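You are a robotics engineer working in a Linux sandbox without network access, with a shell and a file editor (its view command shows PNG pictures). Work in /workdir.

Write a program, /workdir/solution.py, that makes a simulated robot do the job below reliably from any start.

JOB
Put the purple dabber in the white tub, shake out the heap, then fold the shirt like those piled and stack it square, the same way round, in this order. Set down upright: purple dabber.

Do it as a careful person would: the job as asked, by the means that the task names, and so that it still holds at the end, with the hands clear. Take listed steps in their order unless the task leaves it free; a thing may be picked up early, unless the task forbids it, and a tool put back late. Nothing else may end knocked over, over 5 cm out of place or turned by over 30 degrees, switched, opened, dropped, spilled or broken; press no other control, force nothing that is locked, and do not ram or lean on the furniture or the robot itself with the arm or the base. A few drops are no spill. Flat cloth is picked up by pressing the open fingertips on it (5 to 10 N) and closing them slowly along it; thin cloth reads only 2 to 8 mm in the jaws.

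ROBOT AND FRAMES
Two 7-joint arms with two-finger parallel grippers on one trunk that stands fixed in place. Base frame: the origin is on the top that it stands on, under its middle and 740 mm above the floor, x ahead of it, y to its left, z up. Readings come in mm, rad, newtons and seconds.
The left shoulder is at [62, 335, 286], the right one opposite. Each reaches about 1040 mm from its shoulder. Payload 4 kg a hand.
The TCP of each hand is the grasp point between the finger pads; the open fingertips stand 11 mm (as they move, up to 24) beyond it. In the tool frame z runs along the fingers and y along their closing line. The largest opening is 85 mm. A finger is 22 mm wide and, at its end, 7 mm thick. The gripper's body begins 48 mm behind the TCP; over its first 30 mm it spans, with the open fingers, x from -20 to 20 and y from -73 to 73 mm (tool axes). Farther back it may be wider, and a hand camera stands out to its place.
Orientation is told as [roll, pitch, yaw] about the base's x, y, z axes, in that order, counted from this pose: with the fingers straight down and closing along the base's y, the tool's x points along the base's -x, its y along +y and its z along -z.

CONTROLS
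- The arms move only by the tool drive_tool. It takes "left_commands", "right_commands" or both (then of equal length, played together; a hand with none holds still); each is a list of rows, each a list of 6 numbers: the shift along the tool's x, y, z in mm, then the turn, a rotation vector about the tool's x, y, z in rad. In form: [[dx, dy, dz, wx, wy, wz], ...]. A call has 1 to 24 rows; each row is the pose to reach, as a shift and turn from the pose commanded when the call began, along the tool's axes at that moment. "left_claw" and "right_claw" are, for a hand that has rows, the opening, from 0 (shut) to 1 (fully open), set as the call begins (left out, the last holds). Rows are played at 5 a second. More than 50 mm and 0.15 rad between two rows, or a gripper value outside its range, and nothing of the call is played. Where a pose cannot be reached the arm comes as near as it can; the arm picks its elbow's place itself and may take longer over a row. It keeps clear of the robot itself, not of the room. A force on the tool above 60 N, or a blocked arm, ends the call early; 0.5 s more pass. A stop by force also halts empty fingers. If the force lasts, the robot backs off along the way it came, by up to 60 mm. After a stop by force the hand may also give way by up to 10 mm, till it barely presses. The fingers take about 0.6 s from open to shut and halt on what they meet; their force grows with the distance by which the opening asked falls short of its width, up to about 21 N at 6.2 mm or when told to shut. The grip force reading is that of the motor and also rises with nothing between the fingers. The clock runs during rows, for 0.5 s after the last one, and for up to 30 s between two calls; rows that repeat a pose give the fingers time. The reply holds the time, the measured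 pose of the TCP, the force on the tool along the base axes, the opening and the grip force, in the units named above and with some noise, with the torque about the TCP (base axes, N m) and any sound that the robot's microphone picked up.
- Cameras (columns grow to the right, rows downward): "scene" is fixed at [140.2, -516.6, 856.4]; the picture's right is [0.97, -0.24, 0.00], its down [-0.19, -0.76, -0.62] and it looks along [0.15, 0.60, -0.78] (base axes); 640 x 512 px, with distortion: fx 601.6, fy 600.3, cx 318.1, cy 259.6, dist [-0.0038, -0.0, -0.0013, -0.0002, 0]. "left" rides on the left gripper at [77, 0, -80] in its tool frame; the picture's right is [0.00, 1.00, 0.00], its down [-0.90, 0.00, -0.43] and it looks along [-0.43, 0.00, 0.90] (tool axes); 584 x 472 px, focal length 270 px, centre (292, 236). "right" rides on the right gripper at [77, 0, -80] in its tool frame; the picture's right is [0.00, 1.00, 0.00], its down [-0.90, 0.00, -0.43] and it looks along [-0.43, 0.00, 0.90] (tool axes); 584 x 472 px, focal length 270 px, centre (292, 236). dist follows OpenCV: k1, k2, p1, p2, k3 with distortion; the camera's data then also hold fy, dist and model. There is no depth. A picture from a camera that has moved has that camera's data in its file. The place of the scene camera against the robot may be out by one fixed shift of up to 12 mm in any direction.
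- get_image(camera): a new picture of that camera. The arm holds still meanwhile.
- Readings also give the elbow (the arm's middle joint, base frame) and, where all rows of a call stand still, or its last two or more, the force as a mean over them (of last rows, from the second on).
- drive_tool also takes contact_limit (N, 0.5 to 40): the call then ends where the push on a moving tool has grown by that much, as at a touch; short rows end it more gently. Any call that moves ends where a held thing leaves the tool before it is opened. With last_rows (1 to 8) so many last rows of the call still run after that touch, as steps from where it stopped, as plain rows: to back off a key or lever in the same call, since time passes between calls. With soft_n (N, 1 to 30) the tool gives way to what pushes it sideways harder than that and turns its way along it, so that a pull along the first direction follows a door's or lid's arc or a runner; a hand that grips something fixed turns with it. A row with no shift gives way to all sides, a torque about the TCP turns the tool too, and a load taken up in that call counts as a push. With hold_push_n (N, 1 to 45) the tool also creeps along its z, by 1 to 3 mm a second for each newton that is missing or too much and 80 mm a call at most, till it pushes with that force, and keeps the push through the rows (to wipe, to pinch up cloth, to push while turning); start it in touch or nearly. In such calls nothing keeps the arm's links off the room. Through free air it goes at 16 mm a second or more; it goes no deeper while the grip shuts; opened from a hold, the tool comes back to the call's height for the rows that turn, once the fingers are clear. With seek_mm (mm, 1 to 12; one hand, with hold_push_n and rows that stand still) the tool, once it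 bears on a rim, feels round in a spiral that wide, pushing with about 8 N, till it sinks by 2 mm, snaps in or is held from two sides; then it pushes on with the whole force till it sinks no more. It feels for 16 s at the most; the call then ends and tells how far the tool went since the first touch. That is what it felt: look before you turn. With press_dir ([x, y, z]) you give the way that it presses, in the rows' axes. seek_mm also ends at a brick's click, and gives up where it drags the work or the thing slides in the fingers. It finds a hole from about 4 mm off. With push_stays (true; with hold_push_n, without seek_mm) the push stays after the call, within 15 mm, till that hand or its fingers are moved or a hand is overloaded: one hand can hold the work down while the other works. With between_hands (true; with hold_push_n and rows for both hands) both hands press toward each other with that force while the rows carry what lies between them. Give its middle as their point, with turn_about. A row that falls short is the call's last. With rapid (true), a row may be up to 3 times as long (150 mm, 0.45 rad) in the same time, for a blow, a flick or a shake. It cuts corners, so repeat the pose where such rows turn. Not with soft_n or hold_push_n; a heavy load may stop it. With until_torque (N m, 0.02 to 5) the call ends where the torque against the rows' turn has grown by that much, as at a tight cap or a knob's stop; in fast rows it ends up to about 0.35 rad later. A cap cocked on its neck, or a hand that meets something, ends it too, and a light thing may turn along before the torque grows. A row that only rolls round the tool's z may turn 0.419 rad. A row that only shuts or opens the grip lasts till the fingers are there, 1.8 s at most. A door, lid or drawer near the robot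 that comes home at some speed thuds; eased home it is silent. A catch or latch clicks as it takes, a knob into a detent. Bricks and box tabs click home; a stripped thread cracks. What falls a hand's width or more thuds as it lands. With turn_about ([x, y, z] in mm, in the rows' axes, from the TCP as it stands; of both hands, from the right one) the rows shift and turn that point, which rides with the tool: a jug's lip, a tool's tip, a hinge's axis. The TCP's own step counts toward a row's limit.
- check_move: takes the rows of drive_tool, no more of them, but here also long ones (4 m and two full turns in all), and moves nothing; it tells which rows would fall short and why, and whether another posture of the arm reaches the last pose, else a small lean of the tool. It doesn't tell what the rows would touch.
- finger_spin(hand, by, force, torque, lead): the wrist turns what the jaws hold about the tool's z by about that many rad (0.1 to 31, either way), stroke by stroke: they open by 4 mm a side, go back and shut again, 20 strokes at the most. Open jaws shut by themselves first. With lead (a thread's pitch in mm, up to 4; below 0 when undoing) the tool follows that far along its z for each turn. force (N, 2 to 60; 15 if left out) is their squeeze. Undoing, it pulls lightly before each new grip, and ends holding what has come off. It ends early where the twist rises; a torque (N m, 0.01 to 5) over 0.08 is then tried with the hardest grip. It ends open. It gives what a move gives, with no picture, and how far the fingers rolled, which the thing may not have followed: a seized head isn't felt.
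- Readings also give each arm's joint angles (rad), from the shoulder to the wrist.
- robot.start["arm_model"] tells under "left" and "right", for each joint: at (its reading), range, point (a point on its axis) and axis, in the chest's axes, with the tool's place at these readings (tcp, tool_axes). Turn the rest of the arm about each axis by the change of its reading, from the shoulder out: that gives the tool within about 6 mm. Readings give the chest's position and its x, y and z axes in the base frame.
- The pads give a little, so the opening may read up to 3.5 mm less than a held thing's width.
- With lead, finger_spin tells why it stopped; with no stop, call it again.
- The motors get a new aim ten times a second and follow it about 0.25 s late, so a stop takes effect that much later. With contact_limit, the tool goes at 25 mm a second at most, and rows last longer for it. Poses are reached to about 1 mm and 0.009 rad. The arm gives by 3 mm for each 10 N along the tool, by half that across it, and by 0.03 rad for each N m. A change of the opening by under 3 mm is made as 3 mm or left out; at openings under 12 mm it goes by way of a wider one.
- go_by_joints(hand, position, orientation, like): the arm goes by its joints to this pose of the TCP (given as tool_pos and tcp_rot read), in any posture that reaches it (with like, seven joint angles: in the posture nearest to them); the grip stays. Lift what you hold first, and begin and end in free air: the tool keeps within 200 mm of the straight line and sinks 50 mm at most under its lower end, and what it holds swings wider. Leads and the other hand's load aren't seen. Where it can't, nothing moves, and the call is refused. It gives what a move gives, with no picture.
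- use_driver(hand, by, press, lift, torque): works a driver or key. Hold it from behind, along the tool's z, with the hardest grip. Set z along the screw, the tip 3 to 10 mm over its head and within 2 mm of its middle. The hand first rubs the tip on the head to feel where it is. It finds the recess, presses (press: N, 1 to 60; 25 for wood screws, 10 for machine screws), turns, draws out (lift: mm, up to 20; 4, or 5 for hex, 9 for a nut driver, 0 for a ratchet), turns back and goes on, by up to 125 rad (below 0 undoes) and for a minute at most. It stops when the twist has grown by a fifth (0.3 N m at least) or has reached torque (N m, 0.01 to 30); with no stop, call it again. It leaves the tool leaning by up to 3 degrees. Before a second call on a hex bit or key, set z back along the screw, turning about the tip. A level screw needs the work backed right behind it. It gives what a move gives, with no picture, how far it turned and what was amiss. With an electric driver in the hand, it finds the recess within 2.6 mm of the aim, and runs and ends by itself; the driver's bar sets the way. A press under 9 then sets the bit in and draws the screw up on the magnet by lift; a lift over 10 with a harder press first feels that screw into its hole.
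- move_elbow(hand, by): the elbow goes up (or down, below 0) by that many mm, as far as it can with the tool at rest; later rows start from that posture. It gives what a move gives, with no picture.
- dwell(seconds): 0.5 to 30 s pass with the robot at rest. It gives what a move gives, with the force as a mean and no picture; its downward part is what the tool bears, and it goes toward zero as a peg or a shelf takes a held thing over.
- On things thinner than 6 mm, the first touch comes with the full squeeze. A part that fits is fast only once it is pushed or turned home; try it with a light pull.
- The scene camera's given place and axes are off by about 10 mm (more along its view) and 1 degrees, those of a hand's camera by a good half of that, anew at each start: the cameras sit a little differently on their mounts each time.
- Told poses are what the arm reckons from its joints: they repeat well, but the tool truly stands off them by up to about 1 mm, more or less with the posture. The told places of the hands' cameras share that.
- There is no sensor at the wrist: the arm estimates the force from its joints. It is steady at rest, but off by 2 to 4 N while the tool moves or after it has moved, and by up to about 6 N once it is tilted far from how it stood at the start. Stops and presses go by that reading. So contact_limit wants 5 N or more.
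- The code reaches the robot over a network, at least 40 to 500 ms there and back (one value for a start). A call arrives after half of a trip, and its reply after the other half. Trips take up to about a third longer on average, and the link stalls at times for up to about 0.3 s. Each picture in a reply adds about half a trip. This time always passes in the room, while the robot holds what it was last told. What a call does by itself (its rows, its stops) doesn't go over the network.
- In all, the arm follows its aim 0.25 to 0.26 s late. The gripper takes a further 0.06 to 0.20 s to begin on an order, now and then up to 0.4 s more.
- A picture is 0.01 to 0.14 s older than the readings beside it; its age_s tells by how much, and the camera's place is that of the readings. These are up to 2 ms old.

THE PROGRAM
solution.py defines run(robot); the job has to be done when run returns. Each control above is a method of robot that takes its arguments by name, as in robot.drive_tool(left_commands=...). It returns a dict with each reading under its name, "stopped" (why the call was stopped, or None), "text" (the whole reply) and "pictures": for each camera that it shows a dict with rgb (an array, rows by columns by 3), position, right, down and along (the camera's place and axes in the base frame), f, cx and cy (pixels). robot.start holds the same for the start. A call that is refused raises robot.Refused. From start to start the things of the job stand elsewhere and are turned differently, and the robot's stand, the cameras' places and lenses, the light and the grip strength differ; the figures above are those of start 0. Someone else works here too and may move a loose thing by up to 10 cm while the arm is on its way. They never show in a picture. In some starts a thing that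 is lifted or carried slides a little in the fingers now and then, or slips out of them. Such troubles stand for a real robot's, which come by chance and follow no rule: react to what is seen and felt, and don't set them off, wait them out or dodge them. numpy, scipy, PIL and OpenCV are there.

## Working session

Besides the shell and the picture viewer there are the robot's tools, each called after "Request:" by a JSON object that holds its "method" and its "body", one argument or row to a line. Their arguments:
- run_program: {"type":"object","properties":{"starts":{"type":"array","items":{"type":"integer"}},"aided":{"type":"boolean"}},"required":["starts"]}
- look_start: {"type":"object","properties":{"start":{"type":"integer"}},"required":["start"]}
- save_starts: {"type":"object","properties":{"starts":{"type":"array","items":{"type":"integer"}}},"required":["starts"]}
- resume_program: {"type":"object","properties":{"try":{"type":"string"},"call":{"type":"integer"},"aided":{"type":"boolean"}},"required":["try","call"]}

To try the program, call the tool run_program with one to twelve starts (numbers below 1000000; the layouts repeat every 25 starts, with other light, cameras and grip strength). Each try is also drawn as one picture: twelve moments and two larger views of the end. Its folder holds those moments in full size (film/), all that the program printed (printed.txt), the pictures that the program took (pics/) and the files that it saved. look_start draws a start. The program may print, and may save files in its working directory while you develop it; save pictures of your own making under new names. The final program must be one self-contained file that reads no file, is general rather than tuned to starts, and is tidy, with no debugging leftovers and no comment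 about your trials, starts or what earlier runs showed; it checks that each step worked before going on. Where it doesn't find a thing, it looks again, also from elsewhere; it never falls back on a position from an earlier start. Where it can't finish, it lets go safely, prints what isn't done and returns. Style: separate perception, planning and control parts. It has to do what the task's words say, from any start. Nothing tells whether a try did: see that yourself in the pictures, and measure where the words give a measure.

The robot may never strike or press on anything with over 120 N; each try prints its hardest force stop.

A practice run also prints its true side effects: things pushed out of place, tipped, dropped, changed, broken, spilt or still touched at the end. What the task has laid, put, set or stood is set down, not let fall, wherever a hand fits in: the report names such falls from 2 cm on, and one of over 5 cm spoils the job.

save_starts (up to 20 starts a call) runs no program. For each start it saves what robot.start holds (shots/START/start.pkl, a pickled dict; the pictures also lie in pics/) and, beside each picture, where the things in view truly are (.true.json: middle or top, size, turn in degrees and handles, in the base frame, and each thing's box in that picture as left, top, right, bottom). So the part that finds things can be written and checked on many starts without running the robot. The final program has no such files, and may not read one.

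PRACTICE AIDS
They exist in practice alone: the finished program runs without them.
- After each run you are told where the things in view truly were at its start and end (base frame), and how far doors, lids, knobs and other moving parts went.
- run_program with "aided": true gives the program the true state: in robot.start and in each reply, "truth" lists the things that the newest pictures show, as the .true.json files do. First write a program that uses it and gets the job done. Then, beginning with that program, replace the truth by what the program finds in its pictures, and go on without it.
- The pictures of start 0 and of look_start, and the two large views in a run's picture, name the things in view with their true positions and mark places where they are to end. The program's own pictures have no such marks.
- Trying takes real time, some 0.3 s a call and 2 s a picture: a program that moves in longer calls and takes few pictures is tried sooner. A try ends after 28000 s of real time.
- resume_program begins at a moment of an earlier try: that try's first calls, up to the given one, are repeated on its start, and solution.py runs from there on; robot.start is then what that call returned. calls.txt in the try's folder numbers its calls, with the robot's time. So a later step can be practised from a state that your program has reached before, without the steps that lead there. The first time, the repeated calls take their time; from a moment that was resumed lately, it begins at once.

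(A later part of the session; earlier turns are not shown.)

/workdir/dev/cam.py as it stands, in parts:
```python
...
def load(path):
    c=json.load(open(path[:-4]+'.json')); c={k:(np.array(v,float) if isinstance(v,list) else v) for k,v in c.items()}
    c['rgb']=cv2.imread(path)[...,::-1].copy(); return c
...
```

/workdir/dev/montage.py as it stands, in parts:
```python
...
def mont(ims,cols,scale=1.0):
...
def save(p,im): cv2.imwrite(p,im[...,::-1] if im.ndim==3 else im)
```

Request:
{"method": "run_program", "body": {
  "starts": [125,126,127,128,129,130,131,132,133,134,135,136],
  "aided": true
}}

```text
start 125: the program ran to its end; ended at 169 s after 97 calls; force stops 0; side effects: purple dabber was let fall 3 cm into its place; picture: runs/033_start125/film.png
truly, at the start (base frame, mm): purple dabber middle [426.0, 232.0, 25.0], turned 113.0 degrees; dabber tub top [441.0, -231.0, 4.0], turned 102.0 degrees; yellow painting shirt middle [246.0, -223.0, 32.0], its own corners (two of the hem, then the upper outer ends) [[242.0, -174.0, 1.0], [267.0, -235.0, 1.0], [298.0, -294.0, 1.0], [184.0, -185.0, 1.0]], the middle of its top edge [270.0, -257.0, 34.0], 19% lying open; orange dabber middle [405.0, -207.0, 29.0], turned 102.0 degrees; white tub middle [441.0, -231.0, 20.0], turned 102.0 degrees
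truly, at the end (base frame, mm): purple dabber middle [445.0, -152.0, 25.0], turned 84.0 degrees; dabber tub top [441.0, -231.0, 4.0], turned 102.0 degrees; yellow painting shirt middle [246.0, -223.0, 32.0], its own corners (two of the hem, then the upper outer ends) [[242.0, -174.0, 1.0], [267.0, -235.0, 1.0], [298.0, -294.0, 1.0], [184.0, -185.0, 1.0]], the middle of its top edge [270.0, -257.0, 34.0], 19% lying open; orange dabber middle [405.0, -207.0, 29.0], turned 102.0 degrees; white tub middle [441.0, -231.0, 20.0], turned 102.0 degrees; folded blue painting shirt middle [300.0, 433.0, 35.0], turned 107.0 degrees; folded red painting shirt middle [294.0, 428.0, 14.0], turned 106.0 degrees; shirt tray middle [298.0, 430.0, 7.0], turned 107.0 degrees

start 126: the program ran to its end; ended at 125 s after 60 calls; force stops 0; side effects: none; picture: runs/033_start126/film.png
truly, at the start (base frame, mm): purple dabber middle [442.0, 99.0, 25.0], turned 70.0 degrees; dabber tub top [460.0, -304.0, 4.0], turned 111.0 degrees; yellow painting shirt middle [232.0, -318.0, 32.0], its own corners (two of the hem, then the upper outer ends) [[254.0, -274.0, 1.0], [244.0, -339.0, 1.0], [238.0, -405.0, 1.0], [199.0, -252.0, 1.0]], the middle of its top edge [234.0, -359.0, 34.0], 19% lying open; orange dabber middle [420.0, -286.0, 29.0], turned 111.0 degrees; white tub middle [460.0, -304.0, 20.0], turned 111.0 degrees
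truly, at the end (base frame, mm): purple dabber middle [472.0, -308.0, 29.0], turned 85.0 degrees; dabber tub top [460.0, -304.0, 4.0], turned 111.0 degrees; yellow painting shirt middle [232.0, -318.0, 32.0], its own corners (two of the hem, then the upper outer ends) [[254.0, -274.0, 1.0], [244.0, -339.0, 1.0], [238.0, -405.0, 1.0], [199.0, -252.0, 1.0]], the middle of its top edge [234.0, -359.0, 34.0], 19% lying open; folded blue painting shirt middle [372.0, 306.0, 35.0], turned 90.0 degrees; orange dabber middle [420.0, -286.0, 29.0], turned 111.0 degrees; folded red painting shirt middle [366.0, 306.0, 14.0], turned 89.0 degrees; white tub middle [460.0, -304.0, 20.0], turned 111.0 degrees; shirt tray middle [369.0, 304.0, 7.0], turned 89.0 degrees

start 127: the program ran to its end; ended at 72 s after 25 calls; force stops 0; side effects: dabber purple was dropped, not set down; purple dabber was let fall 6 cm into its place; picture: runs/033_start127/film.png
truly, at the start (base frame, mm): purple dabber middle [435.0, 203.0, 25.0], turned 84.0 degrees; dabber tub top [386.0, -290.0, 4.0], turned 96.0 degrees; yellow painting shirt middle [204.0, -195.0, 32.0], its own corners (two of the hem, then the upper outer ends) [[222.0, -150.0, 1.0], [217.0, -215.0, 1.0], [217.0, -282.0, 1.0], [166.0, -132.0, 1.0]], the middle of its top edge [209.0, -236.0, 34.0], 19% lying open; white tub middle [386.0, -290.0, 20.0], turned 96.0 degrees; orange dabber middle [352.0, -263.0, 29.0], turned 96.0 degrees
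truly, at the end (base frame, mm): purple dabber middle [403.0, -251.0, 29.0], turned 63.0 degrees; dabber tub top [386.0, -290.0, 4.0], turned 96.0 degrees; yellow painting shirt middle [204.0, -195.0, 32.0], its own corners (two of the hem, then the upper outer ends) [[222.0, -150.0, 1.0], [217.0, -215.0, 1.0], [217.0, -282.0, 1.0], [166.0, -132.0, 1.0]], the middle of its top edge [209.0, -236.0, 34.0], 19% lying open; orange dabber middle [352.0, -263.0, 29.0], turned 96.0 degrees; folded blue painting shirt middle [321.0, 409.0, 35.0], turned 103.0 degrees; white tub middle [386.0, -290.0, 20.0], turned 96.0 degrees; shirt tray middle [319.0, 407.0, 7.0], turned 103.0 degrees

start 128: the program ran to its end; ended at 134 s after 60 calls; force stops 0; side effects: dabber tub was pushed out of place; picture: runs/033_start128/film.png
truly, at the start (base frame, mm): purple dabber middle [463.0, 230.0, 25.0], turned 85.0 degrees; dabber tub top [454.0, -260.0, 4.0], turned 120.0 degrees; yellow painting shirt middle [197.0, -120.0, 32.0], its own corners (two of the hem, then the upper outer ends) [[225.0, -80.0, 1.0], [207.0, -143.0, 1.0], [193.0, -208.0, 1.0], [173.0, -51.0, 1.0]], the middle of its top edge [194.0, -162.0, 34.0], 19% lying open; orange dabber middle [412.0, -248.0, 29.0], turned 120.0 degrees; white tub middle [454.0, -260.0, 20.0], turned 120.0 degrees
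truly, at the end (base frame, mm): purple dabber middle [469.0, -359.0, 29.0], turned 27.0 degrees; dabber tub top [457.0, -349.0, 4.0], turned 99.0 degrees; yellow painting shirt middle [197.0, -120.0, 32.0], its own corners (two of the hem, then the upper outer ends) [[225.0, -80.0, 1.0], [207.0, -143.0, 1.0], [193.0, -208.0, 1.0], [173.0, -51.0, 1.0]], the middle of its top edge [194.0, -162.0, 34.0], 19% lying open; folded blue painting shirt middle [385.0, 395.0, 35.0], turned 89.0 degrees; orange dabber middle [424.0, -319.0, 29.0], turned 102.0 degrees; white tub middle [457.0, -349.0, 20.0], turned 99.0 degrees; folded red painting shirt middle [379.0, 396.0, 14.0], turned 88.0 degrees; shirt tray middle [382.0, 394.0, 7.0], turned 88.0 degrees

start 129: the program ran to its end; ended at 104 s after 51 calls; force stops 0; side effects: none; picture: runs/033_start129/film.png
truly, at the start (base frame, mm): purple dabber middle [434.0, -284.0, 25.0], turned 106.0 degrees; dabber tub top [446.0, -738.0, 4.0], turned 68.0 degrees; yellow painting shirt middle [228.0, -641.0, 32.0], its own corners (two of the hem, then the upper outer ends) [[246.0, -595.0, 1.0], [243.0, -661.0, 1.0], [244.0, -727.0, 1.0], [189.0, -579.0, 1.0]], the middle of its top edge [235.0, -682.0, 34.0], 19% lying open; folded blue painting shirt middle [348.0, -67.0, 35.0], turned 117.0 degrees; orange dabber middle [429.0, -698.0, 29.0], turned 68.0 degrees; folded red painting shirt middle [343.0, -66.0, 14.0], turned 116.0 degrees; shirt tray middle [346.0, -70.0, 7.0], turned 116.0 degrees; white tub middle [446.0, -738.0, 20.0], turned 68.0 degrees
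truly, at the end (base frame, mm): purple dabber middle [452.0, -748.0, 29.0], turned 90.0 degrees; dabber tub top [446.0, -738.0, 4.0], turned 68.0 degrees; yellow painting shirt middle [228.0, -641.0, 32.0], its own corners (two of the hem, then the upper outer ends) [[246.0, -595.0, 1.0], [243.0, -661.0, 1.0], [244.0, -727.0, 1.0], [189.0, -579.0, 1.0]], the middle of its top edge [235.0, -682.0, 34.0], 19% lying open

start 130: the program ran to its end; ended at 139 s after 78 calls; force stops 0; side effects: dabber purple was dropped, not set down; purple dabber was let fall 6 cm into its place; picture: runs/033_start130/film.png
truly, at the start (base frame, mm): purple dabber middle [441.0, 229.0, 25.0], turned 95.0 degrees; dabber tub top [449.0, -309.0, 4.0], turned 114.0 degrees; yellow painting shirt middle [204.0, -189.0, 32.0], its own corners (two of the hem, then the upper outer ends) [[228.0, -147.0, 1.0], [215.0, -211.0, 1.0], [207.0, -278.0, 1.0], [174.0, -123.0, 1.0]], the middle of its top edge [204.0, -231.0, 34.0], 19% lying open; orange dabber middle [408.0, -293.0, 29.0], turned 114.0 degrees; white tub middle [449.0, -309.0, 20.0], turned 114.0 degrees
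truly, at the end (base frame, mm): purple dabber middle [494.0, -321.0, 19.0], turned 3.0 degrees; dabber tub top [449.0, -309.0, 4.0], turned 114.0 degrees; yellow painting shirt middle [204.0, -189.0, 32.0], its own corners (two of the hem, then the upper outer ends) [[228.0, -147.0, 1.0], [215.0, -211.0, 1.0], [207.0, -278.0, 1.0], [174.0, -123.0, 1.0]], the middle of its top edge [204.0, -231.0, 34.0], 19% lying open; orange dabber middle [408.0, -293.0, 29.0], turned 114.0 degrees; folded blue painting shirt middle [319.0, 386.0, 35.0], turned 89.0 degrees; white tub middle [449.0, -309.0, 20.0], turned 114.0 degrees; folded red painting shirt middle [312.0, 387.0, 14.0], turned 88.0 degrees; shirt tray middle [316.0, 385.0, 7.0], turned 88.0 degrees

start 131: the program ran to its end; ended at 89 s after 47 calls; force stops 0; side effects: none; picture: runs/033_start131/film.png
truly, at the start (base frame, mm): purple dabber middle [460.0, 211.0, 25.0], turned 72.0 degrees; dabber tub top [423.0, -320.0, 4.0], turned 58.0 degrees; yellow painting shirt middle [252.0, -206.0, 32.0], its own corners (two of the hem, then the upper outer ends) [[285.0, -169.0, 1.0], [259.0, -230.0, 1.0], [237.0, -293.0, 1.0], [237.0, -135.0, 1.0]], the middle of its top edge [244.0, -247.0, 34.0], 19% lying open; white tub middle [423.0, -320.0, 20.0], turned 58.0 degrees; orange dabber middle [413.0, -277.0, 29.0], turned 58.0 degrees
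truly, at the end (base frame, mm): purple dabber middle [430.0, -339.0, 29.0], turned 47.0 degrees; dabber tub top [427.0, -325.0, 4.0], turned 55.0 degrees; yellow painting shirt middle [252.0, -206.0, 32.0], its own corners (two of the hem, then the upper outer ends) [[285.0, -169.0, 1.0], [259.0, -230.0, 1.0], [237.0, -293.0, 1.0], [237.0, -135.0, 1.0]], the middle of its top edge [244.0, -247.0, 34.0], 19% lying open; orange dabber middle [424.0, -284.0, 29.0], turned 52.0 degrees; folded blue painting shirt middle [342.0, 412.0, 35.0], turned 96.0 degrees; white tub middle [427.0, -325.0, 20.0], turned 55.0 degrees; folded red painting shirt middle [333.0, 406.0, 14.0], turned 95.0 degrees; shirt tray middle [339.0, 410.0, 7.0], turned 96.0 degrees

start 132: the program ran to its end; ended at 178 s after 70 calls; force stops 0; side effects: none; picture: runs/033_start132/film.png
truly, at the start (base frame, mm): purple dabber middle [359.0, 256.0, 25.0], turned 73.0 degrees; dabber tub top [396.0, -224.0, 4.0], turned 78.0 degrees; yellow painting shirt middle [165.0, -172.0, 32.0], its own corners (two of the hem, then the upper outer ends) [[169.0, -123.0, 1.0], [184.0, -187.0, 1.0], [204.0, -251.0, 1.0], [110.0, -123.0, 1.0]], the middle of its top edge [183.0, -209.0, 34.0], 19% lying open; white tub middle [396.0, -224.0, 20.0], turned 78.0 degrees; orange dabber middle [373.0, -187.0, 29.0], turned 78.0 degrees
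truly, at the end (base frame, mm): purple dabber middle [408.0, -234.0, 29.0], turned 166.0 degrees; dabber tub top [396.0, -224.0, 4.0], turned 78.0 degrees; yellow painting shirt middle [165.0, -172.0, 32.0], its own corners (two of the hem, then the upper outer ends) [[169.0, -123.0, 1.0], [184.0, -187.0, 1.0], [204.0, -251.0, 1.0], [110.0, -123.0, 1.0]], the middle of its top edge [183.0, -209.0, 34.0], 19% lying open; orange dabber middle [373.0, -187.0, 29.0], turned 78.0 degrees; white tub middle [396.0, -224.0, 20.0], turned 78.0 degrees; folded blue painting shirt middle [283.0, 477.0, 35.0], turned 82.0 degrees

start 133: the program ran to its end; ended at 134 s after 54 calls; force stops 0; side effects: dabber purple on the floor; picture: runs/033_start133/film.png
truly, at the start (base frame, mm): purple dabber middle [358.0, 264.0, 25.0], turned 109.0 degrees; dabber tub top [368.0, -261.0, 4.0], turned 105.0 degrees; yellow painting shirt middle [165.0, -126.0, 32.0], its own corners (two of the hem, then the upper outer ends) [[183.0, -80.0, 1.0], [179.0, -146.0, 1.0], [179.0, -213.0, 1.0], [126.0, -64.0, 1.0]], the middle of its top edge [171.0, -167.0, 34.0], 19% lying open; white tub middle [368.0, -261.0, 20.0], turned 105.0 degrees; orange dabber middle [330.0, -239.0, 29.0], turned 105.0 degrees
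truly, at the end (base frame, mm): dabber tub top [368.0, -261.0, 4.0], turned 105.0 degrees; yellow painting shirt middle [165.0, -126.0, 32.0], its own corners (two of the hem, then the upper outer ends) [[183.0, -80.0, 1.0], [179.0, -146.0, 1.0], [179.0, -213.0, 1.0], [126.0, -64.0, 1.0]], the middle of its top edge [171.0, -167.0, 34.0], 19% lying open; orange dabber middle [330.0, -239.0, 29.0], turned 105.0 degrees; white tub middle [368.0, -261.0, 20.0], turned 105.0 degrees; folded blue painting shirt middle [292.0, 460.0, 35.0], turned 83.0 degrees; folded red painting shirt middle [286.0, 466.0, 14.0], turned 82.0 degrees

start 134: the program ran to its end; ended at 190 s after 93 calls; force stops 0; side effects: none; picture: runs/033_start134/film.png
truly, at the start (base frame, mm): purple dabber middle [385.0, 222.0, 25.0], turned 86.0 degrees; dabber tub top [399.0, -280.0, 4.0], turned 56.0 degrees; yellow painting shirt middle [198.0, -91.0, 32.0], its own corners (two of the hem, then the upper outer ends) [[214.0, -45.0, 1.0], [212.0, -110.0, 1.0], [215.0, -177.0, 1.0], [157.0, -30.0, 1.0]], the middle of its top edge [205.0, -132.0, 34.0], 19% lying open; white tub middle [399.0, -280.0, 20.0], turned 56.0 degrees; orange dabber middle [390.0, -237.0, 29.0], turned 56.0 degrees; folded blue painting shirt middle [316.0, 421.0, 35.0], turned 97.0 degrees; folded red painting shirt middle [308.0, 415.0, 14.0], turned 96.0 degrees
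truly, at the end (base frame, mm): purple dabber middle [403.0, -289.0, 29.0], turned 41.0 degrees; dabber tub top [399.0, -280.0, 4.0], turned 56.0 degrees; yellow painting shirt middle [198.0, -91.0, 32.0], its own corners (two of the hem, then the upper outer ends) [[214.0, -45.0, 1.0], [212.0, -110.0, 1.0], [215.0, -177.0, 1.0], [157.0, -30.0, 1.0]], the middle of its top edge [205.0, -132.0, 34.0], 19% lying open; orange dabber middle [390.0, -237.0, 29.0], turned 56.0 degrees; white tub middle [399.0, -280.0, 20.0], turned 56.0 degrees; folded blue painting shirt middle [317.0, 421.0, 35.0], turned 97.0 degrees; folded red painting shirt middle [309.0, 415.0, 14.0], turned 96.0 degrees; shirt tray middle [314.0, 419.0, 7.0], turned 97.0 degrees

start 135: the program ran to its end; ended at 156 s after 73 calls; force stops 0; side effects: none; picture: runs/033_start135/film.png
truly, at the start (base frame, mm): purple dabber middle [419.0, -97.0, 25.0], turned 75.0 degrees; dabber tub top [396.0, -623.0, 4.0], turned 120.0 degrees; yellow painting shirt middle [248.0, -492.0, 32.0], its own corners (two of the hem, then the upper outer ends) [[280.0, -455.0, 1.0], [255.0, -516.0, 1.0], [235.0, -579.0, 1.0], [232.0, -421.0, 1.0]], the middle of its top edge [241.0, -533.0, 34.0], 19% lying open; orange dabber middle [353.0, -611.0, 29.0], turned 120.0 degrees; white tub middle [396.0, -623.0, 20.0], turned 120.0 degrees; folded blue painting shirt middle [334.0, 129.0, 35.0], turned 96.0 degrees; folded red painting shirt middle [325.0, 124.0, 14.0], turned 95.0 degrees; shirt tray middle [331.0, 127.0, 7.0], turned 95.0 degrees
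truly, at the end (base frame, mm): purple dabber middle [419.0, -586.0, 29.0], turned 97.0 degrees; dabber tub top [404.0, -589.0, 4.0], turned 121.0 degrees; yellow painting shirt middle [249.0, -492.0, 32.0], its own corners (two of the hem, then the upper outer ends) [[280.0, -455.0, 1.0], [255.0, -516.0, 1.0], [235.0, -579.0, 1.0], [232.0, -421.0, 1.0]], the middle of its top edge [241.0, -533.0, 34.0], 19% lying open; folded blue painting shirt middle [334.0, 129.0, 35.0], turned 96.0 degrees; folded red painting shirt middle [325.0, 124.0, 14.0], turned 95.0 degrees

start 136: the program ran to its end; ended at 191 s after 81 calls; force stops 0; side effects: none; picture: runs/033_start136/film.png
truly, at the start (base frame, mm): purple dabber middle [443.0, 107.0, 25.0], turned 70.0 degrees; dabber tub top [440.0, -438.0, 4.0], turned 91.0 degrees; yellow painting shirt middle [231.0, -251.0, 32.0], its own corners (two of the hem, then the upper outer ends) [[247.0, -205.0, 1.0], [245.0, -270.0, 1.0], [248.0, -337.0, 1.0], [190.0, -190.0, 1.0]], the middle of its top edge [238.0, -292.0, 34.0], 19% lying open; white tub middle [440.0, -438.0, 20.0], turned 91.0 degrees; orange dabber middle [408.0, -407.0, 29.0], turned 91.0 degrees
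truly, at the end (base frame, mm): purple dabber middle [450.0, -446.0, 29.0], turned 54.0 degrees; dabber tub top [440.0, -438.0, 4.0], turned 91.0 degrees; yellow painting shirt middle [231.0, -251.0, 32.0], its own corners (two of the hem, then the upper outer ends) [[247.0, -205.0, 1.0], [245.0, -270.0, 1.0], [248.0, -337.0, 1.0], [190.0, -190.0, 1.0]], the middle of its top edge [238.0, -292.0, 34.0], 19% lying open; folded blue painting shirt middle [327.0, 307.0, 35.0], turned 77.0 degrees; orange dabber middle [408.0, -407.0, 29.0], turned 91.0 degrees; folded red painting shirt middle [322.0, 312.0, 14.0], turned 76.0 degrees; shirt tray middle [324.0, 307.0, 7.0], turned 76.0 degrees; white tub middle [440.0, -438.0, 20.0], turned 91.0 degrees
```

```bash
cd /workdir/runs; for s in 125 126 128 130 133; do echo "=== $s"; cat 033_start$s/printed.txt; sed -n '/FORCED/,$p' 033_start$s/log.txt | grep -av 'truth\|find_tub\|camera_shift\|travel\|get_image' | sed 's/np.float64//g; s/array//g; s/([0-9]*s cpu [0-9]*) //; s/<put_dabber_in_tub//; s/<run//; s/ e[0-9]*//g' | cut -c1-210; done
```

```text
=== 125
FORCED 1
#18 move_dabber t=48.5 L(400 216 225) w85.2 F(0 1 1) R(446 -162 117) w49.9 F(3 1 0)  
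#19 move_dabber t=49.9 L(400 216 225) w85.2 F(0 1 1) R(446 -162 116) w0.0 F(2 1 0)  
trouble forced slip
#20 set_jaws<let_go t=51.1 L(400 216 225) w85.2 F(0 1 1) R(446 -162 116) w49.7 F(2 1 0)  
#21 rise<let_go t=52.0 L(400 216 225) w85.2 F(0 1 1) R(448 -162 205) w49.7 F(3 -0 0)  
  find_dabber 0.1s -> Dabber(place=([ 444., -149.]), lying=None, cut=False)
  find_dabber 0.1s -> Dabber(place=([ 443., -152.]), lying=None, cut=False)
  plan_into_tub 0.6s -> Transfer(hand='right', take=([ 443., -152., 25., -30., 0., -0.]), put=([ 452., -240., 29., -32., 0., -0.]))
  find_dabber 0.1s -> Dabber(place=([ 438., -144.]), lying=350, cut=False)
trouble the dabber is not under the hand
#30 set_jaws<let_go t=67.7 L(399 227 225) w85.2 F(0 -1 0) R(443 -150 95) w85.2 F(2 -1 -1)  
#31 rise<let_go t=68.9 L(399 227 225) w85.2 F(0 -1 0) R(443 -152 205) w85.2 F(2 1 0)  
  find_dabber 0.1s -> Dabber(place=([ 446., -148.]), lying=None, cut=False)
  find_dabber 0.1s -> Dabber(place=([ 443., -151.]), lying=None, cut=False)
  plan_into_tub 0.5s -> Transfer(hand='right', take=([ 443., -151., 25., -30., 0., -0.]), put=([ 455., -238., 29., -32., 0., -0.]))
  find_dabber 0.1s -> Dabber(place=([ 439., -145.]), lying=350, cut=False)
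trouble the dabber is not under the hand
#40 set_jaws<let_go t=83.7 L(399 228 225) w85.2 F(0 -2 0) R(443 -150 94) w85.2 F(2 0 0)  
#41 rise<let_go t=85.1 L(399 228 225) w85.2 F(0 -2 0) R(443 -150 204) w85.2 F(3 -0 -0)  
  find_dabber 0.1s -> Dabber(place=([ 445., -148.]), lying=None, cut=False)
  find_dabber 0.1s -> Dabber(place=([ 443., -151.]), lying=None, cut=False)
  plan_into_tub 0.5s -> Transfer(hand='right', take=([ 443., -151., 25., -30., 0., -0.]), put=([ 455., -238., 29., -32., 0., -0.]))
  find_dabber 0.1s -> Dabber(place=([ 439., -144.]), lying=350, cut=False)
trouble the dabber is not under the hand
#50 set_jaws<let_go t=98.6 L(399 228 225) w85.2 F(1 -2 -0) R(443 -150 95) w85.2 F(4 -1 0)  
#51 rise<let_go t=99.7 L(399 228 225) w85.2 F(1 -2 -0) R(443 -151 204) w85.2 F(3 1 -1)  
  find_dabber 0.1s -> Dabber(place=([ 445., -148.]), lying=None, cut=False)
  find_dabber 0.1s -> Dabber(place=([ 443., -151.]), lying=None, cut=False)
  plan_into_tub 0.5s -> Transfer(hand='right', take=([ 443., -151., 25., -30., 0., -0.]), put=([ 455., -238., 29., -33., 0., -0.]))
  find_dabber 0.1s -> Dabber(place=([ 439., -144.]), lying=350, cut=False)
trouble the dabber is not under the hand
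#61 set_jaws<let_go t=114.2 L(399 228 224) w85.2 F(1 -1 0) R(443 -150 95) w85.2 F(4 -1 0)  
#62 rise<let_go t=115.4 L(399 228 224) w85.2 F(1 -1 0) R(443 -151 204) w85.2 F(3 2 -1)  
  find_dabber 0.1s -> Dabber(place=([ 445., -148.]), lying=None, cut=False)
  find_dabber 0.1s -> Dabber(place=([ 443., -152.]), lying=None, cut=False)
  plan_into_tub 0.6s -> Transfer(hand='right', take=([ 443., -152., 25., -30., 0., -0.]), put=([ 455., -238., 29., -32., 0., -0.]))
  find_dabber 0.1s -> Dabber(place=([ 438., -144.]), lying=350, cut=False)
trouble the dabber is not under the hand
#72 set_jaws<let_go t=130.1 L(400 227 225) w85.2 F(1 -0 1) R(443 -151 94) w85.2 F(2 2 -0)  
#73 rise<let_go t=131.3 L(400 227 225) w85.2 F(1 -0 1) R(443 -151 205) w85.2 F(2 0 0)  
  find_dabber 0.1s -> Dabber(place=([ 446., -148.]), lying=None, cut=False)
  find_dabber 0.1s -> Dabber(place=([ 444., -151.]), lying=None, cut=False)
  plan_into_tub 0.6s -> Transfer(hand='right', take=([ 444., -151., 25., -30., 0., -0.]), put=([ 455., -238., 29., -32., 0., -0.]))
  find_dabber 0.1s -> Dabber(place=([ 439., -144.]), lying=350, cut=False)
trouble the dabber is not under the hand
#83 set_jaws<let_go t=146.4 L(400 227 225) w85.2 F(1 -0 -0) R(444 -150 94) w85.2 F(2 -0 1)  
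#84 rise<let_go t=147.7 L(400 227 225) w85.2 F(1 -0 -0) R(443 -151 204) w85.2 F(3 1 0)  
  find_dabber 0.1s -> Dabber(place=([ 446., -148.]), lying=None, cut=False)
  find_dabber 0.1s -> Dabber(place=([ 443., -151.]), lying=None, cut=False)
  plan_into_tub 0.5s -> Transfer(hand='right', take=([ 443., -151., 25., -30., 0., -0.]), put=([ 455., -238., 29., -32., 0., -0.]))
  find_dabber 0.1s -> Dabber(place=([ 439., -144.]), lying=350, cut=False)
trouble the dabber is not under the hand
#94 set_jaws<let_go t=162.7 L(400 228 225) w85.2 F(0 -2 -1) R(443 -150 94) w85.2 F(2 -0 0)  
#95 rise<let_go t=163.8 L(400 228 225) w85.2 F(0 -2 -1) R(443 -150 205) w85.2 F(3 0 -0)  
trouble final the purple dabber does not stand in the tub
#96 swing_to<go_home<run t=166.5 L(400 301 420) w85.2 F(-1 -1 0) R(443 -150 204) w85.2 F(3 -1 -0)  
#97 swing_to<go_home<run t=169.3 L(400 300 420) w85.2 F(-1 -1 0) R(400 -300 420) w85.2 F(3 1 0)  
=== 126
FORCED 0
#17 move_dabber t=41.3 L(400 479 224) w85.2 F(-2 -3 -1) R(429 88 78) w50.4 F(-0 1 0)  
#18 move_dabber t=42.6 L(400 479 224) w85.2 F(-2 -3 -1) R(429 88 78) w0.0 F(0 1 1)  
trouble forced slip
#19 set_jaws<let_go t=43.8 L(400 479 224) w85.2 F(-2 -3 -1) R(429 88 78) w49.6 F(0 1 1)  
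#20 rise<let_go t=45.0 L(400 479 224) w85.2 F(-2 -3 -1) R(429 86 188) w49.6 F(-1 0 1)  
  find_dabber 0.0s -> None
  find_dabber 0.1s -> Dabber(place=([508., 146.]), lying=None, cut=False)
  find_dabber 0.1s -> Dabber(place=([506., 145.]), lying=30, cut=False)
  plan_righting 0.1s -> Transfer(hand='left', take=([515., 151., 10., 30., 38., 22.]), put=([443., 98., 36., 30., -48., -27.]))
  find_dabber 0.1s -> Dabber(place=([506., 143.]), lying=30, cut=False)
#32 set_jaws<move_dabber t=64.1 L(529 158 87) w46.4 F(1 -2 0) R(399 -230 225) w85.2 F(1 -1 -0)  
#33 move_dabber t=67.8 L(530 156 27) w46.4 F(1 -2 1) R(399 -231 224) w85.2 F(0 -1 -0)  
#34 set_jaws<move_dabber t=68.8 L(530 156 27) w22.0 F(0 -2 1) R(399 -231 224) w85.2 F(0 -0 -0)  
#35 move_dabber t=75.6 L(424 88 84) w22.0 F(-2 1 -3) R(399 -282 224) w85.2 F(-0 0 -0)  
#36 set_down<move_dabber t=78.3 L(425 88 50) w22.0 F(-1 1 1) R(399 -282 224) w85.2 F(-0 0 0) stopped in row 10 (left hand): the force on the tool changed by as much as was asked; the commanded pose now lies on 
#37 set_jaws<let_go t=79.6 L(425 88 50) w44.0 F(-0 1 0) R(399 -282 224) w85.2 F(-0 0 -0)  
#38 rise<let_go t=80.9 L(425 88 161) w44.0 F(-1 1 -2) R(399 -282 224) w85.2 F(-0 0 -0)  
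  find_dabber 0.1s -> Dabber(place=([436., 99.]), lying=None, cut=False)
  find_dabber 0.1s -> Dabber(place=([435., 96.]), lying=None, cut=False)
  plan_into_tub 0.5s -> Transfer(hand='right', take=([435., 96., 25., -30., 0., -0.]), put=([ 469., -308., 29., -26., 0., -0.]))
  find_dabber 0.1s -> Dabber(place=([437., 95.]), lying=None, cut=False)
#49 set_jaws<move_dabber t=98.7 L(399 476 223) w85.2 F(-1 -0 0) R(435 97 95) w60.4 F(-0 -0 1)  
#50 move_dabber t=101.1 L(399 475 223) w85.2 F(-2 -0 2) R(436 96 50) w60.4 F(-0 1 1)  
#51 set_jaws<move_dabber t=102.6 L(399 475 223) w85.2 F(-2 0 2) R(436 96 50) w21.6 F(-0 0 1)  
#52 move_dabber t=107.4 L(400 71 224) w85.2 F(-0 -1 1) R(468 -308 117) w21.6 F(-1 0 1)  
  shows_tub 0.0s -> np.True_
#54 set_down<move_dabber t=111.7 L(400 71 224) w85.2 F(-0 -1 1) R(469 -308 54) w21.6 F(-2 1 1) stopped in row 17 (right hand): the force on the tool changed by as much as was asked; the commanded pose now lies 
#55 set_jaws<let_go t=113.6 L(400 70 224) w85.2 F(-1 -2 2) R(469 -308 54) w44.8 F(-1 0 -0)  
#56 rise<let_go t=114.7 L(400 70 224) w85.2 F(-1 -2 2) R(469 -308 164) w44.8 F(0 -1 -1)  
  find_dabber 0.1s -> Dabber(place=([ 468., -307.]), lying=None, cut=False)
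#59 swing_to<go_home<run t=121.5 L(400 300 420) w85.2 F(-1 -1 -2) R(400 -271 228) w84.8 F(-1 0 1)  
#60 swing_to<go_home<run t=124.9 L(400 300 420) w85.2 F(-0 -1 -2) R(400 -300 420) w84.8 F(-1 -1 0)  
=== 128
FORCED 3
#16 move_dabber t=44.6 L(400 198 225) w85.1 F(1 1 0) R(466 -183 101) w50.2 F(1 1 1)  
#17 move_dabber t=46.0 L(400 198 225) w85.1 F(1 1 0) R(466 -183 102) w21.3 F(1 1 3)  
trouble forced slip
#18 release_dabber t=47.3 L(400 198 225) w85.1 F(1 1 0) R(466 -183 102) w20.5 F(0 0 2) stopped in row 3 (right hand): the force on the tool changed by as much as was asked; the commanded pose now lies on the ro
#19 set_jaws<let_go t=48.8 L(400 198 225) w85.1 F(1 1 0) R(466 -183 102) w50.5 F(1 0 0)  
#20 rise<let_go t=50.3 L(400 198 225) w85.1 F(1 1 0) R(466 -182 204) w50.5 F(1 -1 1)  
  find_dabber 0.1s -> Dabber(place=([ 464., -180.]), lying=None, cut=False)
  find_dabber 0.1s -> Dabber(place=([ 462., -182.]), lying=None, cut=False)
  plan_into_tub 0.6s -> Transfer(hand='right', take=([ 462., -182., 25., -15., 0., -0.]), put=([ 467., -280., 29., -15., 0., -0.]))
  find_dabber 0.1s -> Dabber(place=([ 462., -178.]), lying=None, cut=False)
#29 set_jaws<move_dabber t=69.1 L(401 197 224) w85.1 F(1 1 -1) R(463 -184 94) w60.0 F(1 1 2)  
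#30 move_dabber t=71.9 L(401 201 224) w85.1 F(1 -0 -0) R(463 -180 58) w60.4 F(0 3 3) stopped in row 8 (right hand): the force on the tool changed by as much as was asked; the commanded pose now lies on the row'
#31 set_jaws<move_dabber t=73.5 L(401 201 224) w85.1 F(1 0 -0) R(464 -179 62) w22.0 F(-1 2 11)  
#32 move_dabber t=76.3 L(400 101 224) w85.1 F(1 0 -1) R(468 -280 102) w22.0 F(1 1 1)  
  shows_tub 0.0s -> np.False_
#34 move_dabber t=79.4 L(401 203 225) w85.1 F(-0 -1 -1) R(462 -180 110) w22.0 F(1 1 0)  
#35 set_down<move_dabber t=83.0 L(401 203 225) w85.1 F(-0 -1 -1) R(463 -179 62) w22.0 F(1 1 2) stopped in row 14 (right hand): the force on the tool changed by as much as was asked; the commanded pose now lies 
#36 set_down<move_dabber t=84.5 L(401 203 225) w85.1 F(-0 -1 -1) R(463 -180 60) w22.0 F(0 1 1) stopped in row 4 (right hand): the force on the tool changed by as much as was asked; the commanded pose now lies o
#37 set_jaws<let_go t=86.7 L(401 202 225) w85.1 F(0 -0 -0) R(462 -180 60) w44.5 F(1 1 1)  
#38 rise<let_go t=88.9 L(401 202 225) w85.1 F(0 -0 -1) R(463 -179 170) w44.5 F(0 -1 0)  
  find_dabber 0.1s -> Dabber(place=([ 457., -178.]), lying=None, cut=False)
  find_dabber 0.1s -> Dabber(place=([ 458., -180.]), lying=None, cut=False)
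  plan_into_tub 0.4s -> Transfer(hand='right', take=([ 458., -180., 25., -30., 0., -0.]), put=([ 469., -358., 29., -39., 0., -0.]))
  find_dabber 0.1s -> Dabber(place=([ 458., -176.]), lying=None, cut=False)
#49 set_jaws<move_dabber t=108.0 L(400 200 225) w85.1 F(-1 0 -0) R(459 -181 94) w60.0 F(0 1 1)  
#50 move_dabber t=110.6 L(401 204 225) w85.1 F(0 0 -0) R(460 -178 49) w60.0 F(0 1 1)  
#51 set_jaws<move_dabber t=112.0 L(401 204 225) w85.1 F(0 0 -0) R(460 -177 49) w21.7 F(0 1 1)  
#52 move_dabber t=115.4 L(401 23 225) w85.1 F(-0 0 1) R(469 -358 117) w21.7 F(-0 1 1)  
  shows_tub 0.0s -> np.True_
#54 set_down<move_dabber t=120.3 L(401 22 225) w85.1 F(-0 0 1) R(470 -358 53) w21.7 F(1 1 3) stopped in row 17 (right hand): the force on the tool changed by as much as was asked; the commanded pose now lies on
#55 set_jaws<let_go t=122.5 L(401 22 225) w85.1 F(-0 0 1) R(470 -358 53) w44.5 F(2 1 2)  
#56 rise<let_go t=123.9 L(401 22 225) w85.1 F(-0 0 1) R(470 -358 164) w44.1 F(2 2 0)  
  find_dabber 0.1s -> Dabber(place=([ 467., -357.]), lying=None, cut=False)
#59 swing_to<go_home<run t=130.1 L(400 300 420) w85.1 F(-1 -0 -2) R(402 -316 227) w84.7 F(2 1 0)  
#60 swing_to<go_home<run t=133.4 L(400 300 420) w85.1 F(-1 0 -2) R(400 -300 421) w84.7 F(1 1 1)  
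=== 130
FORCED 2
#17 move_dabber t=49.5 L(401 130 224) w85.0 F(-1 0 -2) R(460 -249 102) w50.4 F(-1 1 1)  
#18 move_dabber t=50.9 L(401 130 224) w85.0 F(-1 0 -2) R(460 -249 102) w0.0 F(-1 1 1)  
trouble forced slip
#19 set_jaws<let_go t=52.3 L(401 130 224) w85.0 F(-1 0 -2) R(460 -249 102) w50.8 F(-1 1 1)  
#20 rise<let_go t=54.5 L(401 130 224) w85.0 F(-1 0 -2) R(460 -250 204) w50.8 F(2 1 0)  
  find_dabber 0.1s -> Dabber(place=([ 494., -322.]), lying=290, cut=False)
  find_dabber 0.1s -> Dabber(place=([ 493., -321.]), lying=290, cut=False)
  plan_righting 0.0s -> Transfer(hand='right', take=([ 500., -339., 6., -70., 0., -0.]), put=([439., 227., 2., -70., 0., -0.]))
  find_dabber 0.1s -> Dabber(place=([ 490., -312.]), lying=290, cut=False)
trouble the dabber is not under the hand
#27 set_jaws<let_go t=64.8 L(400 41 224) w85.0 F(0 1 -1) R(499 -339 93) w85.0 F(2 -1 2)  
#28 rise<let_go t=66.3 L(400 41 224) w85.0 F(0 1 -1) R(500 -338 204) w85.0 F(0 1 1)  
  find_dabber 0.1s -> Dabber(place=([ 495., -321.]), lying=290, cut=False)
  find_dabber 0.1s -> Dabber(place=([ 494., -321.]), lying=290, cut=False)
  plan_righting 0.1s -> Transfer(hand='right', take=([ 500., -339., 6., -70., 0., -0.]), put=([439., 227., 2., -70., 0., -0.]))
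  find_dabber 0.1s -> Dabber(place=([ 490., -312.]), lying=290, cut=False)
trouble the dabber is not under the hand
#35 set_jaws<let_go t=75.5 L(400 41 224) w85.0 F(-0 2 -2) R(500 -338 94) w85.0 F(2 2 1)  
#36 rise<let_go t=76.9 L(400 41 224) w85.0 F(-0 2 -2) R(500 -339 203) w85.0 F(0 0 -1)  
  find_dabber 0.1s -> Dabber(place=([ 495., -322.]), lying=290, cut=False)
  find_dabber 0.1s -> Dabber(place=([ 493., -321.]), lying=290, cut=False)
  plan_righting 0.1s -> Transfer(hand='right', take=([ 500., -339., 6., -70., 0., -0.]), put=([439., 227., 2., -70., 0., -0.]))
  find_dabber 0.1s -> Dabber(place=([ 490., -313.]), lying=290, cut=False)
trouble the dabber is not under the hand
#43 set_jaws<let_go t=86.1 L(400 41 225) w85.0 F(0 1 -1) R(500 -338 93) w85.0 F(1 1 -0)  
#44 rise<let_go t=87.5 L(400 41 225) w85.0 F(0 1 -1) R(499 -339 204) w85.0 F(1 -0 -0)  
  find_dabber 0.1s -> Dabber(place=([ 495., -322.]), lying=290, cut=False)
  find_dabber 0.1s -> Dabber(place=([ 494., -321.]), lying=290, cut=False)
  plan_righting 0.0s -> Transfer(hand='right', take=([ 500., -339., 6., -70., 0., -0.]), put=([439., 227., 2., -70., 0., -0.]))
  find_dabber 0.1s -> Dabber(place=([ 490., -312.]), lying=290, cut=False)
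trouble the dabber is not under the hand
#51 set_jaws<let_go t=96.5 L(400 41 225) w85.0 F(-0 -1 -2) R(500 -338 93) w85.0 F(2 1 1)  
#52 rise<let_go t=97.9 L(400 41 225) w85.0 F(-0 -1 -3) R(500 -339 204) w85.0 F(0 0 -1)  
  find_dabber 0.1s -> Dabber(place=([ 495., -322.]), lying=290, cut=False)
  find_dabber 0.1s -> Dabber(place=([ 493., -321.]), lying=290, cut=False)
  plan_righting 0.1s -> Transfer(hand='right', take=([ 500., -339., 6., -70., 0., -0.]), put=([439., 227., 2., -70., 0., -0.]))
  find_dabber 0.1s -> Dabber(place=([ 490., -312.]), lying=290, cut=False)
trouble the dabber is not under the hand
#59 set_jaws<let_go t=107.6 L(400 41 225) w85.0 F(0 1 -1) R(499 -338 94) w85.0 F(1 -0 -0)  
#60 rise<let_go t=109.8 L(400 41 225) w85.0 F(0 1 -1) R(500 -339 203) w85.0 F(0 1 0)  
  find_dabber 0.1s -> Dabber(place=([ 495., -322.]), lying=290, cut=False)
  find_dabber 0.1s -> Dabber(place=([ 493., -321.]), lying=290, cut=False)
  plan_righting 0.1s -> Transfer(hand='right', take=([ 500., -339., 6., -70., 0., -0.]), put=([439., 227., 2., -70., 0., -0.]))
  find_dabber 0.1s -> Dabber(place=([ 490., -312.]), lying=290, cut=False)
trouble the dabber is not under the hand
#67 set_jaws<let_go t=119.3 L(400 41 225) w85.0 F(1 1 -2) R(499 -338 94) w85.0 F(-1 0 0)  
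#68 rise<let_go t=120.9 L(400 41 225) w85.0 F(0 1 -2) R(499 -338 204) w85.0 F(0 -0 0)  
  find_dabber 0.1s -> Dabber(place=([ 495., -322.]), lying=290, cut=False)
  find_dabber 0.1s -> Dabber(place=([ 493., -321.]), lying=290, cut=False)
  plan_righting 0.1s -> Transfer(hand='right', take=([ 500., -339., 6., -70., 0., -0.]), put=([439., 227., 2., -70., 0., -0.]))
  find_dabber 0.1s -> Dabber(place=([ 490., -313.]), lying=290, cut=False)
trouble the dabber is not under the hand
#75 set_jaws<let_go t=129.9 L(400 41 225) w85.0 F(0 1 -2) R(499 -338 94) w85.0 F(0 2 -1)  
#76 rise<let_go t=131.5 L(400 41 225) w85.0 F(0 1 -2) R(499 -338 204) w85.0 F(1 0 0)  
trouble final the purple dabber does not stand in the tub
#77 swing_to<go_home<run t=134.5 L(400 300 420) w85.0 F(-0 1 -2) R(499 -338 204) w85.0 F(0 -0 0)  
#78 swing_to<go_home<run t=139.3 L(400 300 420) w85.0 F(-0 0 -2) R(400 -300 420) w85.0 F(1 1 1)  
=== 133
FORCED 0
#17 move_dabber t=46.2 L(401 646 225) w85.1 F(0 0 -0) R(353 250 76) w50.0 F(-2 2 3)  
#18 move_dabber t=48.0 L(401 646 225) w85.1 F(0 0 0) R(353 250 76) w0.0 F(-2 2 3)  ['heard: thud, thud']
trouble forced slip
#19 set_jaws<let_go t=49.7 L(401 646 225) w85.1 F(-0 0 0) R(353 250 76) w49.7 F(-2 2 3)  
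#20 rise<let_go t=51.9 L(400 646 225) w85.1 F(0 -1 -0) R(353 250 185) w49.7 F(0 1 1)  
  find_dabber 0.0s -> None
  find_dabber 0.0s -> None
  find_dabber 0.0s -> None
  find_dabber 0.0s -> None
  find_dabber 0.0s -> None
  find_dabber 0.0s -> None
  find_dabber 0.0s -> None
trouble final the purple dabber was not found
#53 swing_to<go_home<run t=131.0 L(401 300 420) w85.1 F(0 1 0) R(402 -130 225) w85.1 F(-0 -1 0)  
#54 swing_to<go_home<run t=133.8 L(400 300 420) w85.1 F(0 1 -0) R(400 -300 420) w85.1 F(-0 -1 -0)  
```

```bash
cd /workdir/runs; ls -d 0* | sed 's/_start.*//' | uniq -c | tr '\n' ';'; echo; grep -al 'move_dabber' */log.txt | grep -v ^033 | wc -l; grep -a 'move_dabber' 0[012]*/log.txt 03[012]*/log.txt | grep -a 'left the\|slid\|thud' | cut -c1-250; echo; grep -a '^trouble.*dabber' 0[012]*/log.txt 03[012]*/log.txt | cut -c1-200; echo; grep -ah '#.* move_dabber' 02*/log.txt 03[012]*/log.txt | grep -ao ' w[12][0-9]\.[0-9]' | sort | uniq -c
```

```text
      1 002;      1 004;      1 005;      4 006;      1 007;      1 008;      1 009;      1 010;      1 011;      1 012;      1 013;      1 014;      1 015;      1 016;      1 017;      1 018;     12 019;     12 020;      1 021;      4 022;      1 023;      1 024;     12 025;     12 026;      1 027;      1 028;      1 029;      6 030;     12 031;     12 032;     12 033;
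51
025_start14/log.txt:#15 move_dabber<put_dabber_in_tub<run t=36.7 (45s cpu 3) L(399 311 224) w85.1 F(-0 2 1) j3=-0.0 R(337 -69 62) w0.0 F(0 0 1) j3=-0.4 stopped in row 11 (right hand): the held thing left the tool; the commanded pose is now the measur

026_start20/log.txt:trouble the dabber is not under the hand
031_start109/log.txt:trouble the dabber is not under the hand
031_start116/log.txt:trouble the dabber is not under the hand

      2  w21.1
      1  w21.3
      2  w21.5
     62  w21.6
      6  w21.7
      1  w21.8
```

```bash
cd /workdir/dev; cat cam.py montage.py | head -60; ls ../runs/033_start125/pics | head -40; grep -a 'get_image\|find_dabber' ../runs/033_start125/log.txt | head -24 | cut -c1-150
```

```text
import json,numpy as np,cv2,glob
def load(path):
    c=json.load(open(path[:-4]+'.json')); c={k:(np.array(v,float) if isinstance(v,list) else v) for k,v in c.items()}
    c['rgb']=cv2.imread(path)[...,::-1].copy(); return c
def proj(c,P):
    d=np.asarray(P,float)-c['position']; z=d@c['along']
    return np.stack([c['cx']+c['f']*(d@c['right'])/z,c['cy']+c.get('fy',c['f'])*(d@c['down'])/z],-1)
def back(c,uv,z=0):
    uv=np.asarray(uv,float); d=c['along']+(uv[...,:1]-c['cx'])/c['f']*c['right']+(uv[...,1:]-c['cy'])/c.get('fy',c['f'])*c['down']
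    return c['position']+d*((z-c['position'][2])/d[...,2:])
def ortho(c,x0,x1,y0,y1,z=0,s=1.0):
    # rows: x, cols: y
    X,Y=np.meshgrid(np.arange(x0,x1,s),np.arange(y0,y1,s),indexing='ij')
    uv=proj(c,np.stack([X,Y,X*0+z],-1)).astype(np.float32)
    return cv2.remap(c['rgb'],uv[...,0],uv[...,1],cv2.INTER_CUBIC)
import pickle,sys,numpy as np,cv2
def mont(ims,cols,scale=1.0):
    ims=[cv2.resize(i,None,fx=scale,fy=scale,interpolation=cv2.INTER_AREA if scale<1 else cv2.INTER_CUBIC) for i in ims]
    h=max(i.shape[0] for i in ims); w=max(i.shape[1] for i in ims)
    rows=(len(ims)+cols-1)//cols
    o=np.zeros((rows*h,cols*w,3),np.uint8)
    for k,i in enumerate(ims):
        if i.ndim==2: i=np.dstack([i]*3)
        o[(k//cols)*h:(k//cols)*h+i.shape[0],(k%cols)*w:(k%cols)*w+i.shape[1]]=i
    return o
def lab(im,t):
    im=np.ascontiguousarray(im.copy()); cv2.putText(im,str(t),(8,28),0,0.9,(0,0,0),5); cv2.putText(im,str(t),(8,28),0,0.9,(255,255,255),2); return im
def save(p,im): cv2.imwrite(p,im[...,::-1] if im.ndim==3 else im)
000_left.json
000_left.png
000_right.json
000_right.png
000_scene.json
000_scene.png
005_left.json
005_left.png
006_right.json
006_right.png
010_left.json
010_left.png
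014_left.json
014_left.png
018_right.json
018_right.png
032_left.json
032_left.png
035_left.json
035_left.png
039_right.json
039_right.png
044_right.json
044_right.png
048_left.json
048_left.png
052_right.json
052_right.png
056_right.json
056_right.png
060_left.json
060_left.png
064_right.json
064_right.png
069_right.json
069_right.png
074_left.json
074_left.png
078_right.json
078_right.png
#3 picture<survey<run<run get_image {'camera': 'left'}
#4 picture<survey<run<run get_image {'camera': 'right'}
  find_dabber 0.1s -> Dabber(place=([423., 230.]), lying=None, cut=False)
  find_dabber 0.0s -> None
#7 picture<look<locate<see_tub get_image {'camera': 'left'}
  find_dabber 0.0s -> None
#10 picture<look<locate<put_dabber_in_tub get_image {'camera': 'left'}
  find_dabber 0.1s -> Dabber(place=([424., 231.]), lying=None, cut=False)
#13 picture<move_dabber<put_dabber_in_tub<run get_image {'camera': 'right'}
  find_dabber 0.1s -> Dabber(place=([426., 233.]), lying=None, cut=False)
#24 picture<look<locate<see_tub get_image {'camera': 'left'}
  find_dabber 0.1s -> Dabber(place=([ 444., -149.]), lying=None, cut=False)
#26 picture<look<locate<put_dabber_in_tub get_image {'camera': 'left'}
  find_dabber 0.1s -> Dabber(place=([ 443., -152.]), lying=None, cut=False)
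#29 picture<move_dabber<put_dabber_in_tub<run get_image {'camera': 'right'}
  find_dabber 0.1s -> Dabber(place=([ 438., -144.]), lying=350, cut=False)
#33 picture<look<locate<see_tub get_image {'camera': 'right'}
  find_dabber 0.1s -> Dabber(place=([ 446., -148.]), lying=None, cut=False)
#36 picture<look<locate<put_dabber_in_tub get_image {'camera': 'left'}
  find_dabber 0.1s -> Dabber(place=([ 443., -151.]), lying=None, cut=False)
#39 picture<move_dabber<put_dabber_in_tub<run get_image {'camera': 'right'}
  find_dabber 0.1s -> Dabber(place=([ 439., -145.]), lying=350, cut=False)
#43 picture<look<locate<see_tub get_image {'camera': 'right'}
  find_dabber 0.1s -> Dabber(place=([ 445., -148.]), lying=None, cut=False)
```

```bash
cd /workdir/dev; cat > db.py <<'EOF'
import sys,glob,re,json
from cam import *; from montage import *
# db.py RUN_startN idx... : pictures (by order of get_image) cropped round the dabber
ims=[]
for a in sys.argv[1:]:
    r,ix=a.split(':'); d='/workdir/runs/'+r
    fs=sorted(f for f in glob.glob(d+'/pics/*.png') if not f.split('/')[-1].startswith('000'))
    for i in map(int,ix.split(',')):
        im=load(fs[i])['rgb']; R,G,B=im.astype(int).transpose(2,0,1); m=(B>G+22)&(R>G+8)
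        m=cv2.morphologyEx(m.astype(np.uint8),cv2.MORPH_OPEN,np.ones((3,3)))
        y,x=np.argwhere(m).mean(0) if m.any() else (236,292); x,y=int(np.clip(x,110,474)),int(np.clip(y,90,382))
        ims.append(lab(cv2.resize(im[y-90:y+90,x-110:x+110],None,fx=1.8,fy=1.8,interpolation=cv2.INTER_CUBIC),r[-3:]+' '+str(i)))
save('/workdir/viz/s.png',mont(ims,min(4,len(ims))))
EOF
python3 db.py 033_start125:4,5,6,7 033_start130:5,6,7 033_start128:5,6,7,8,9
```

```text
(no output)
```

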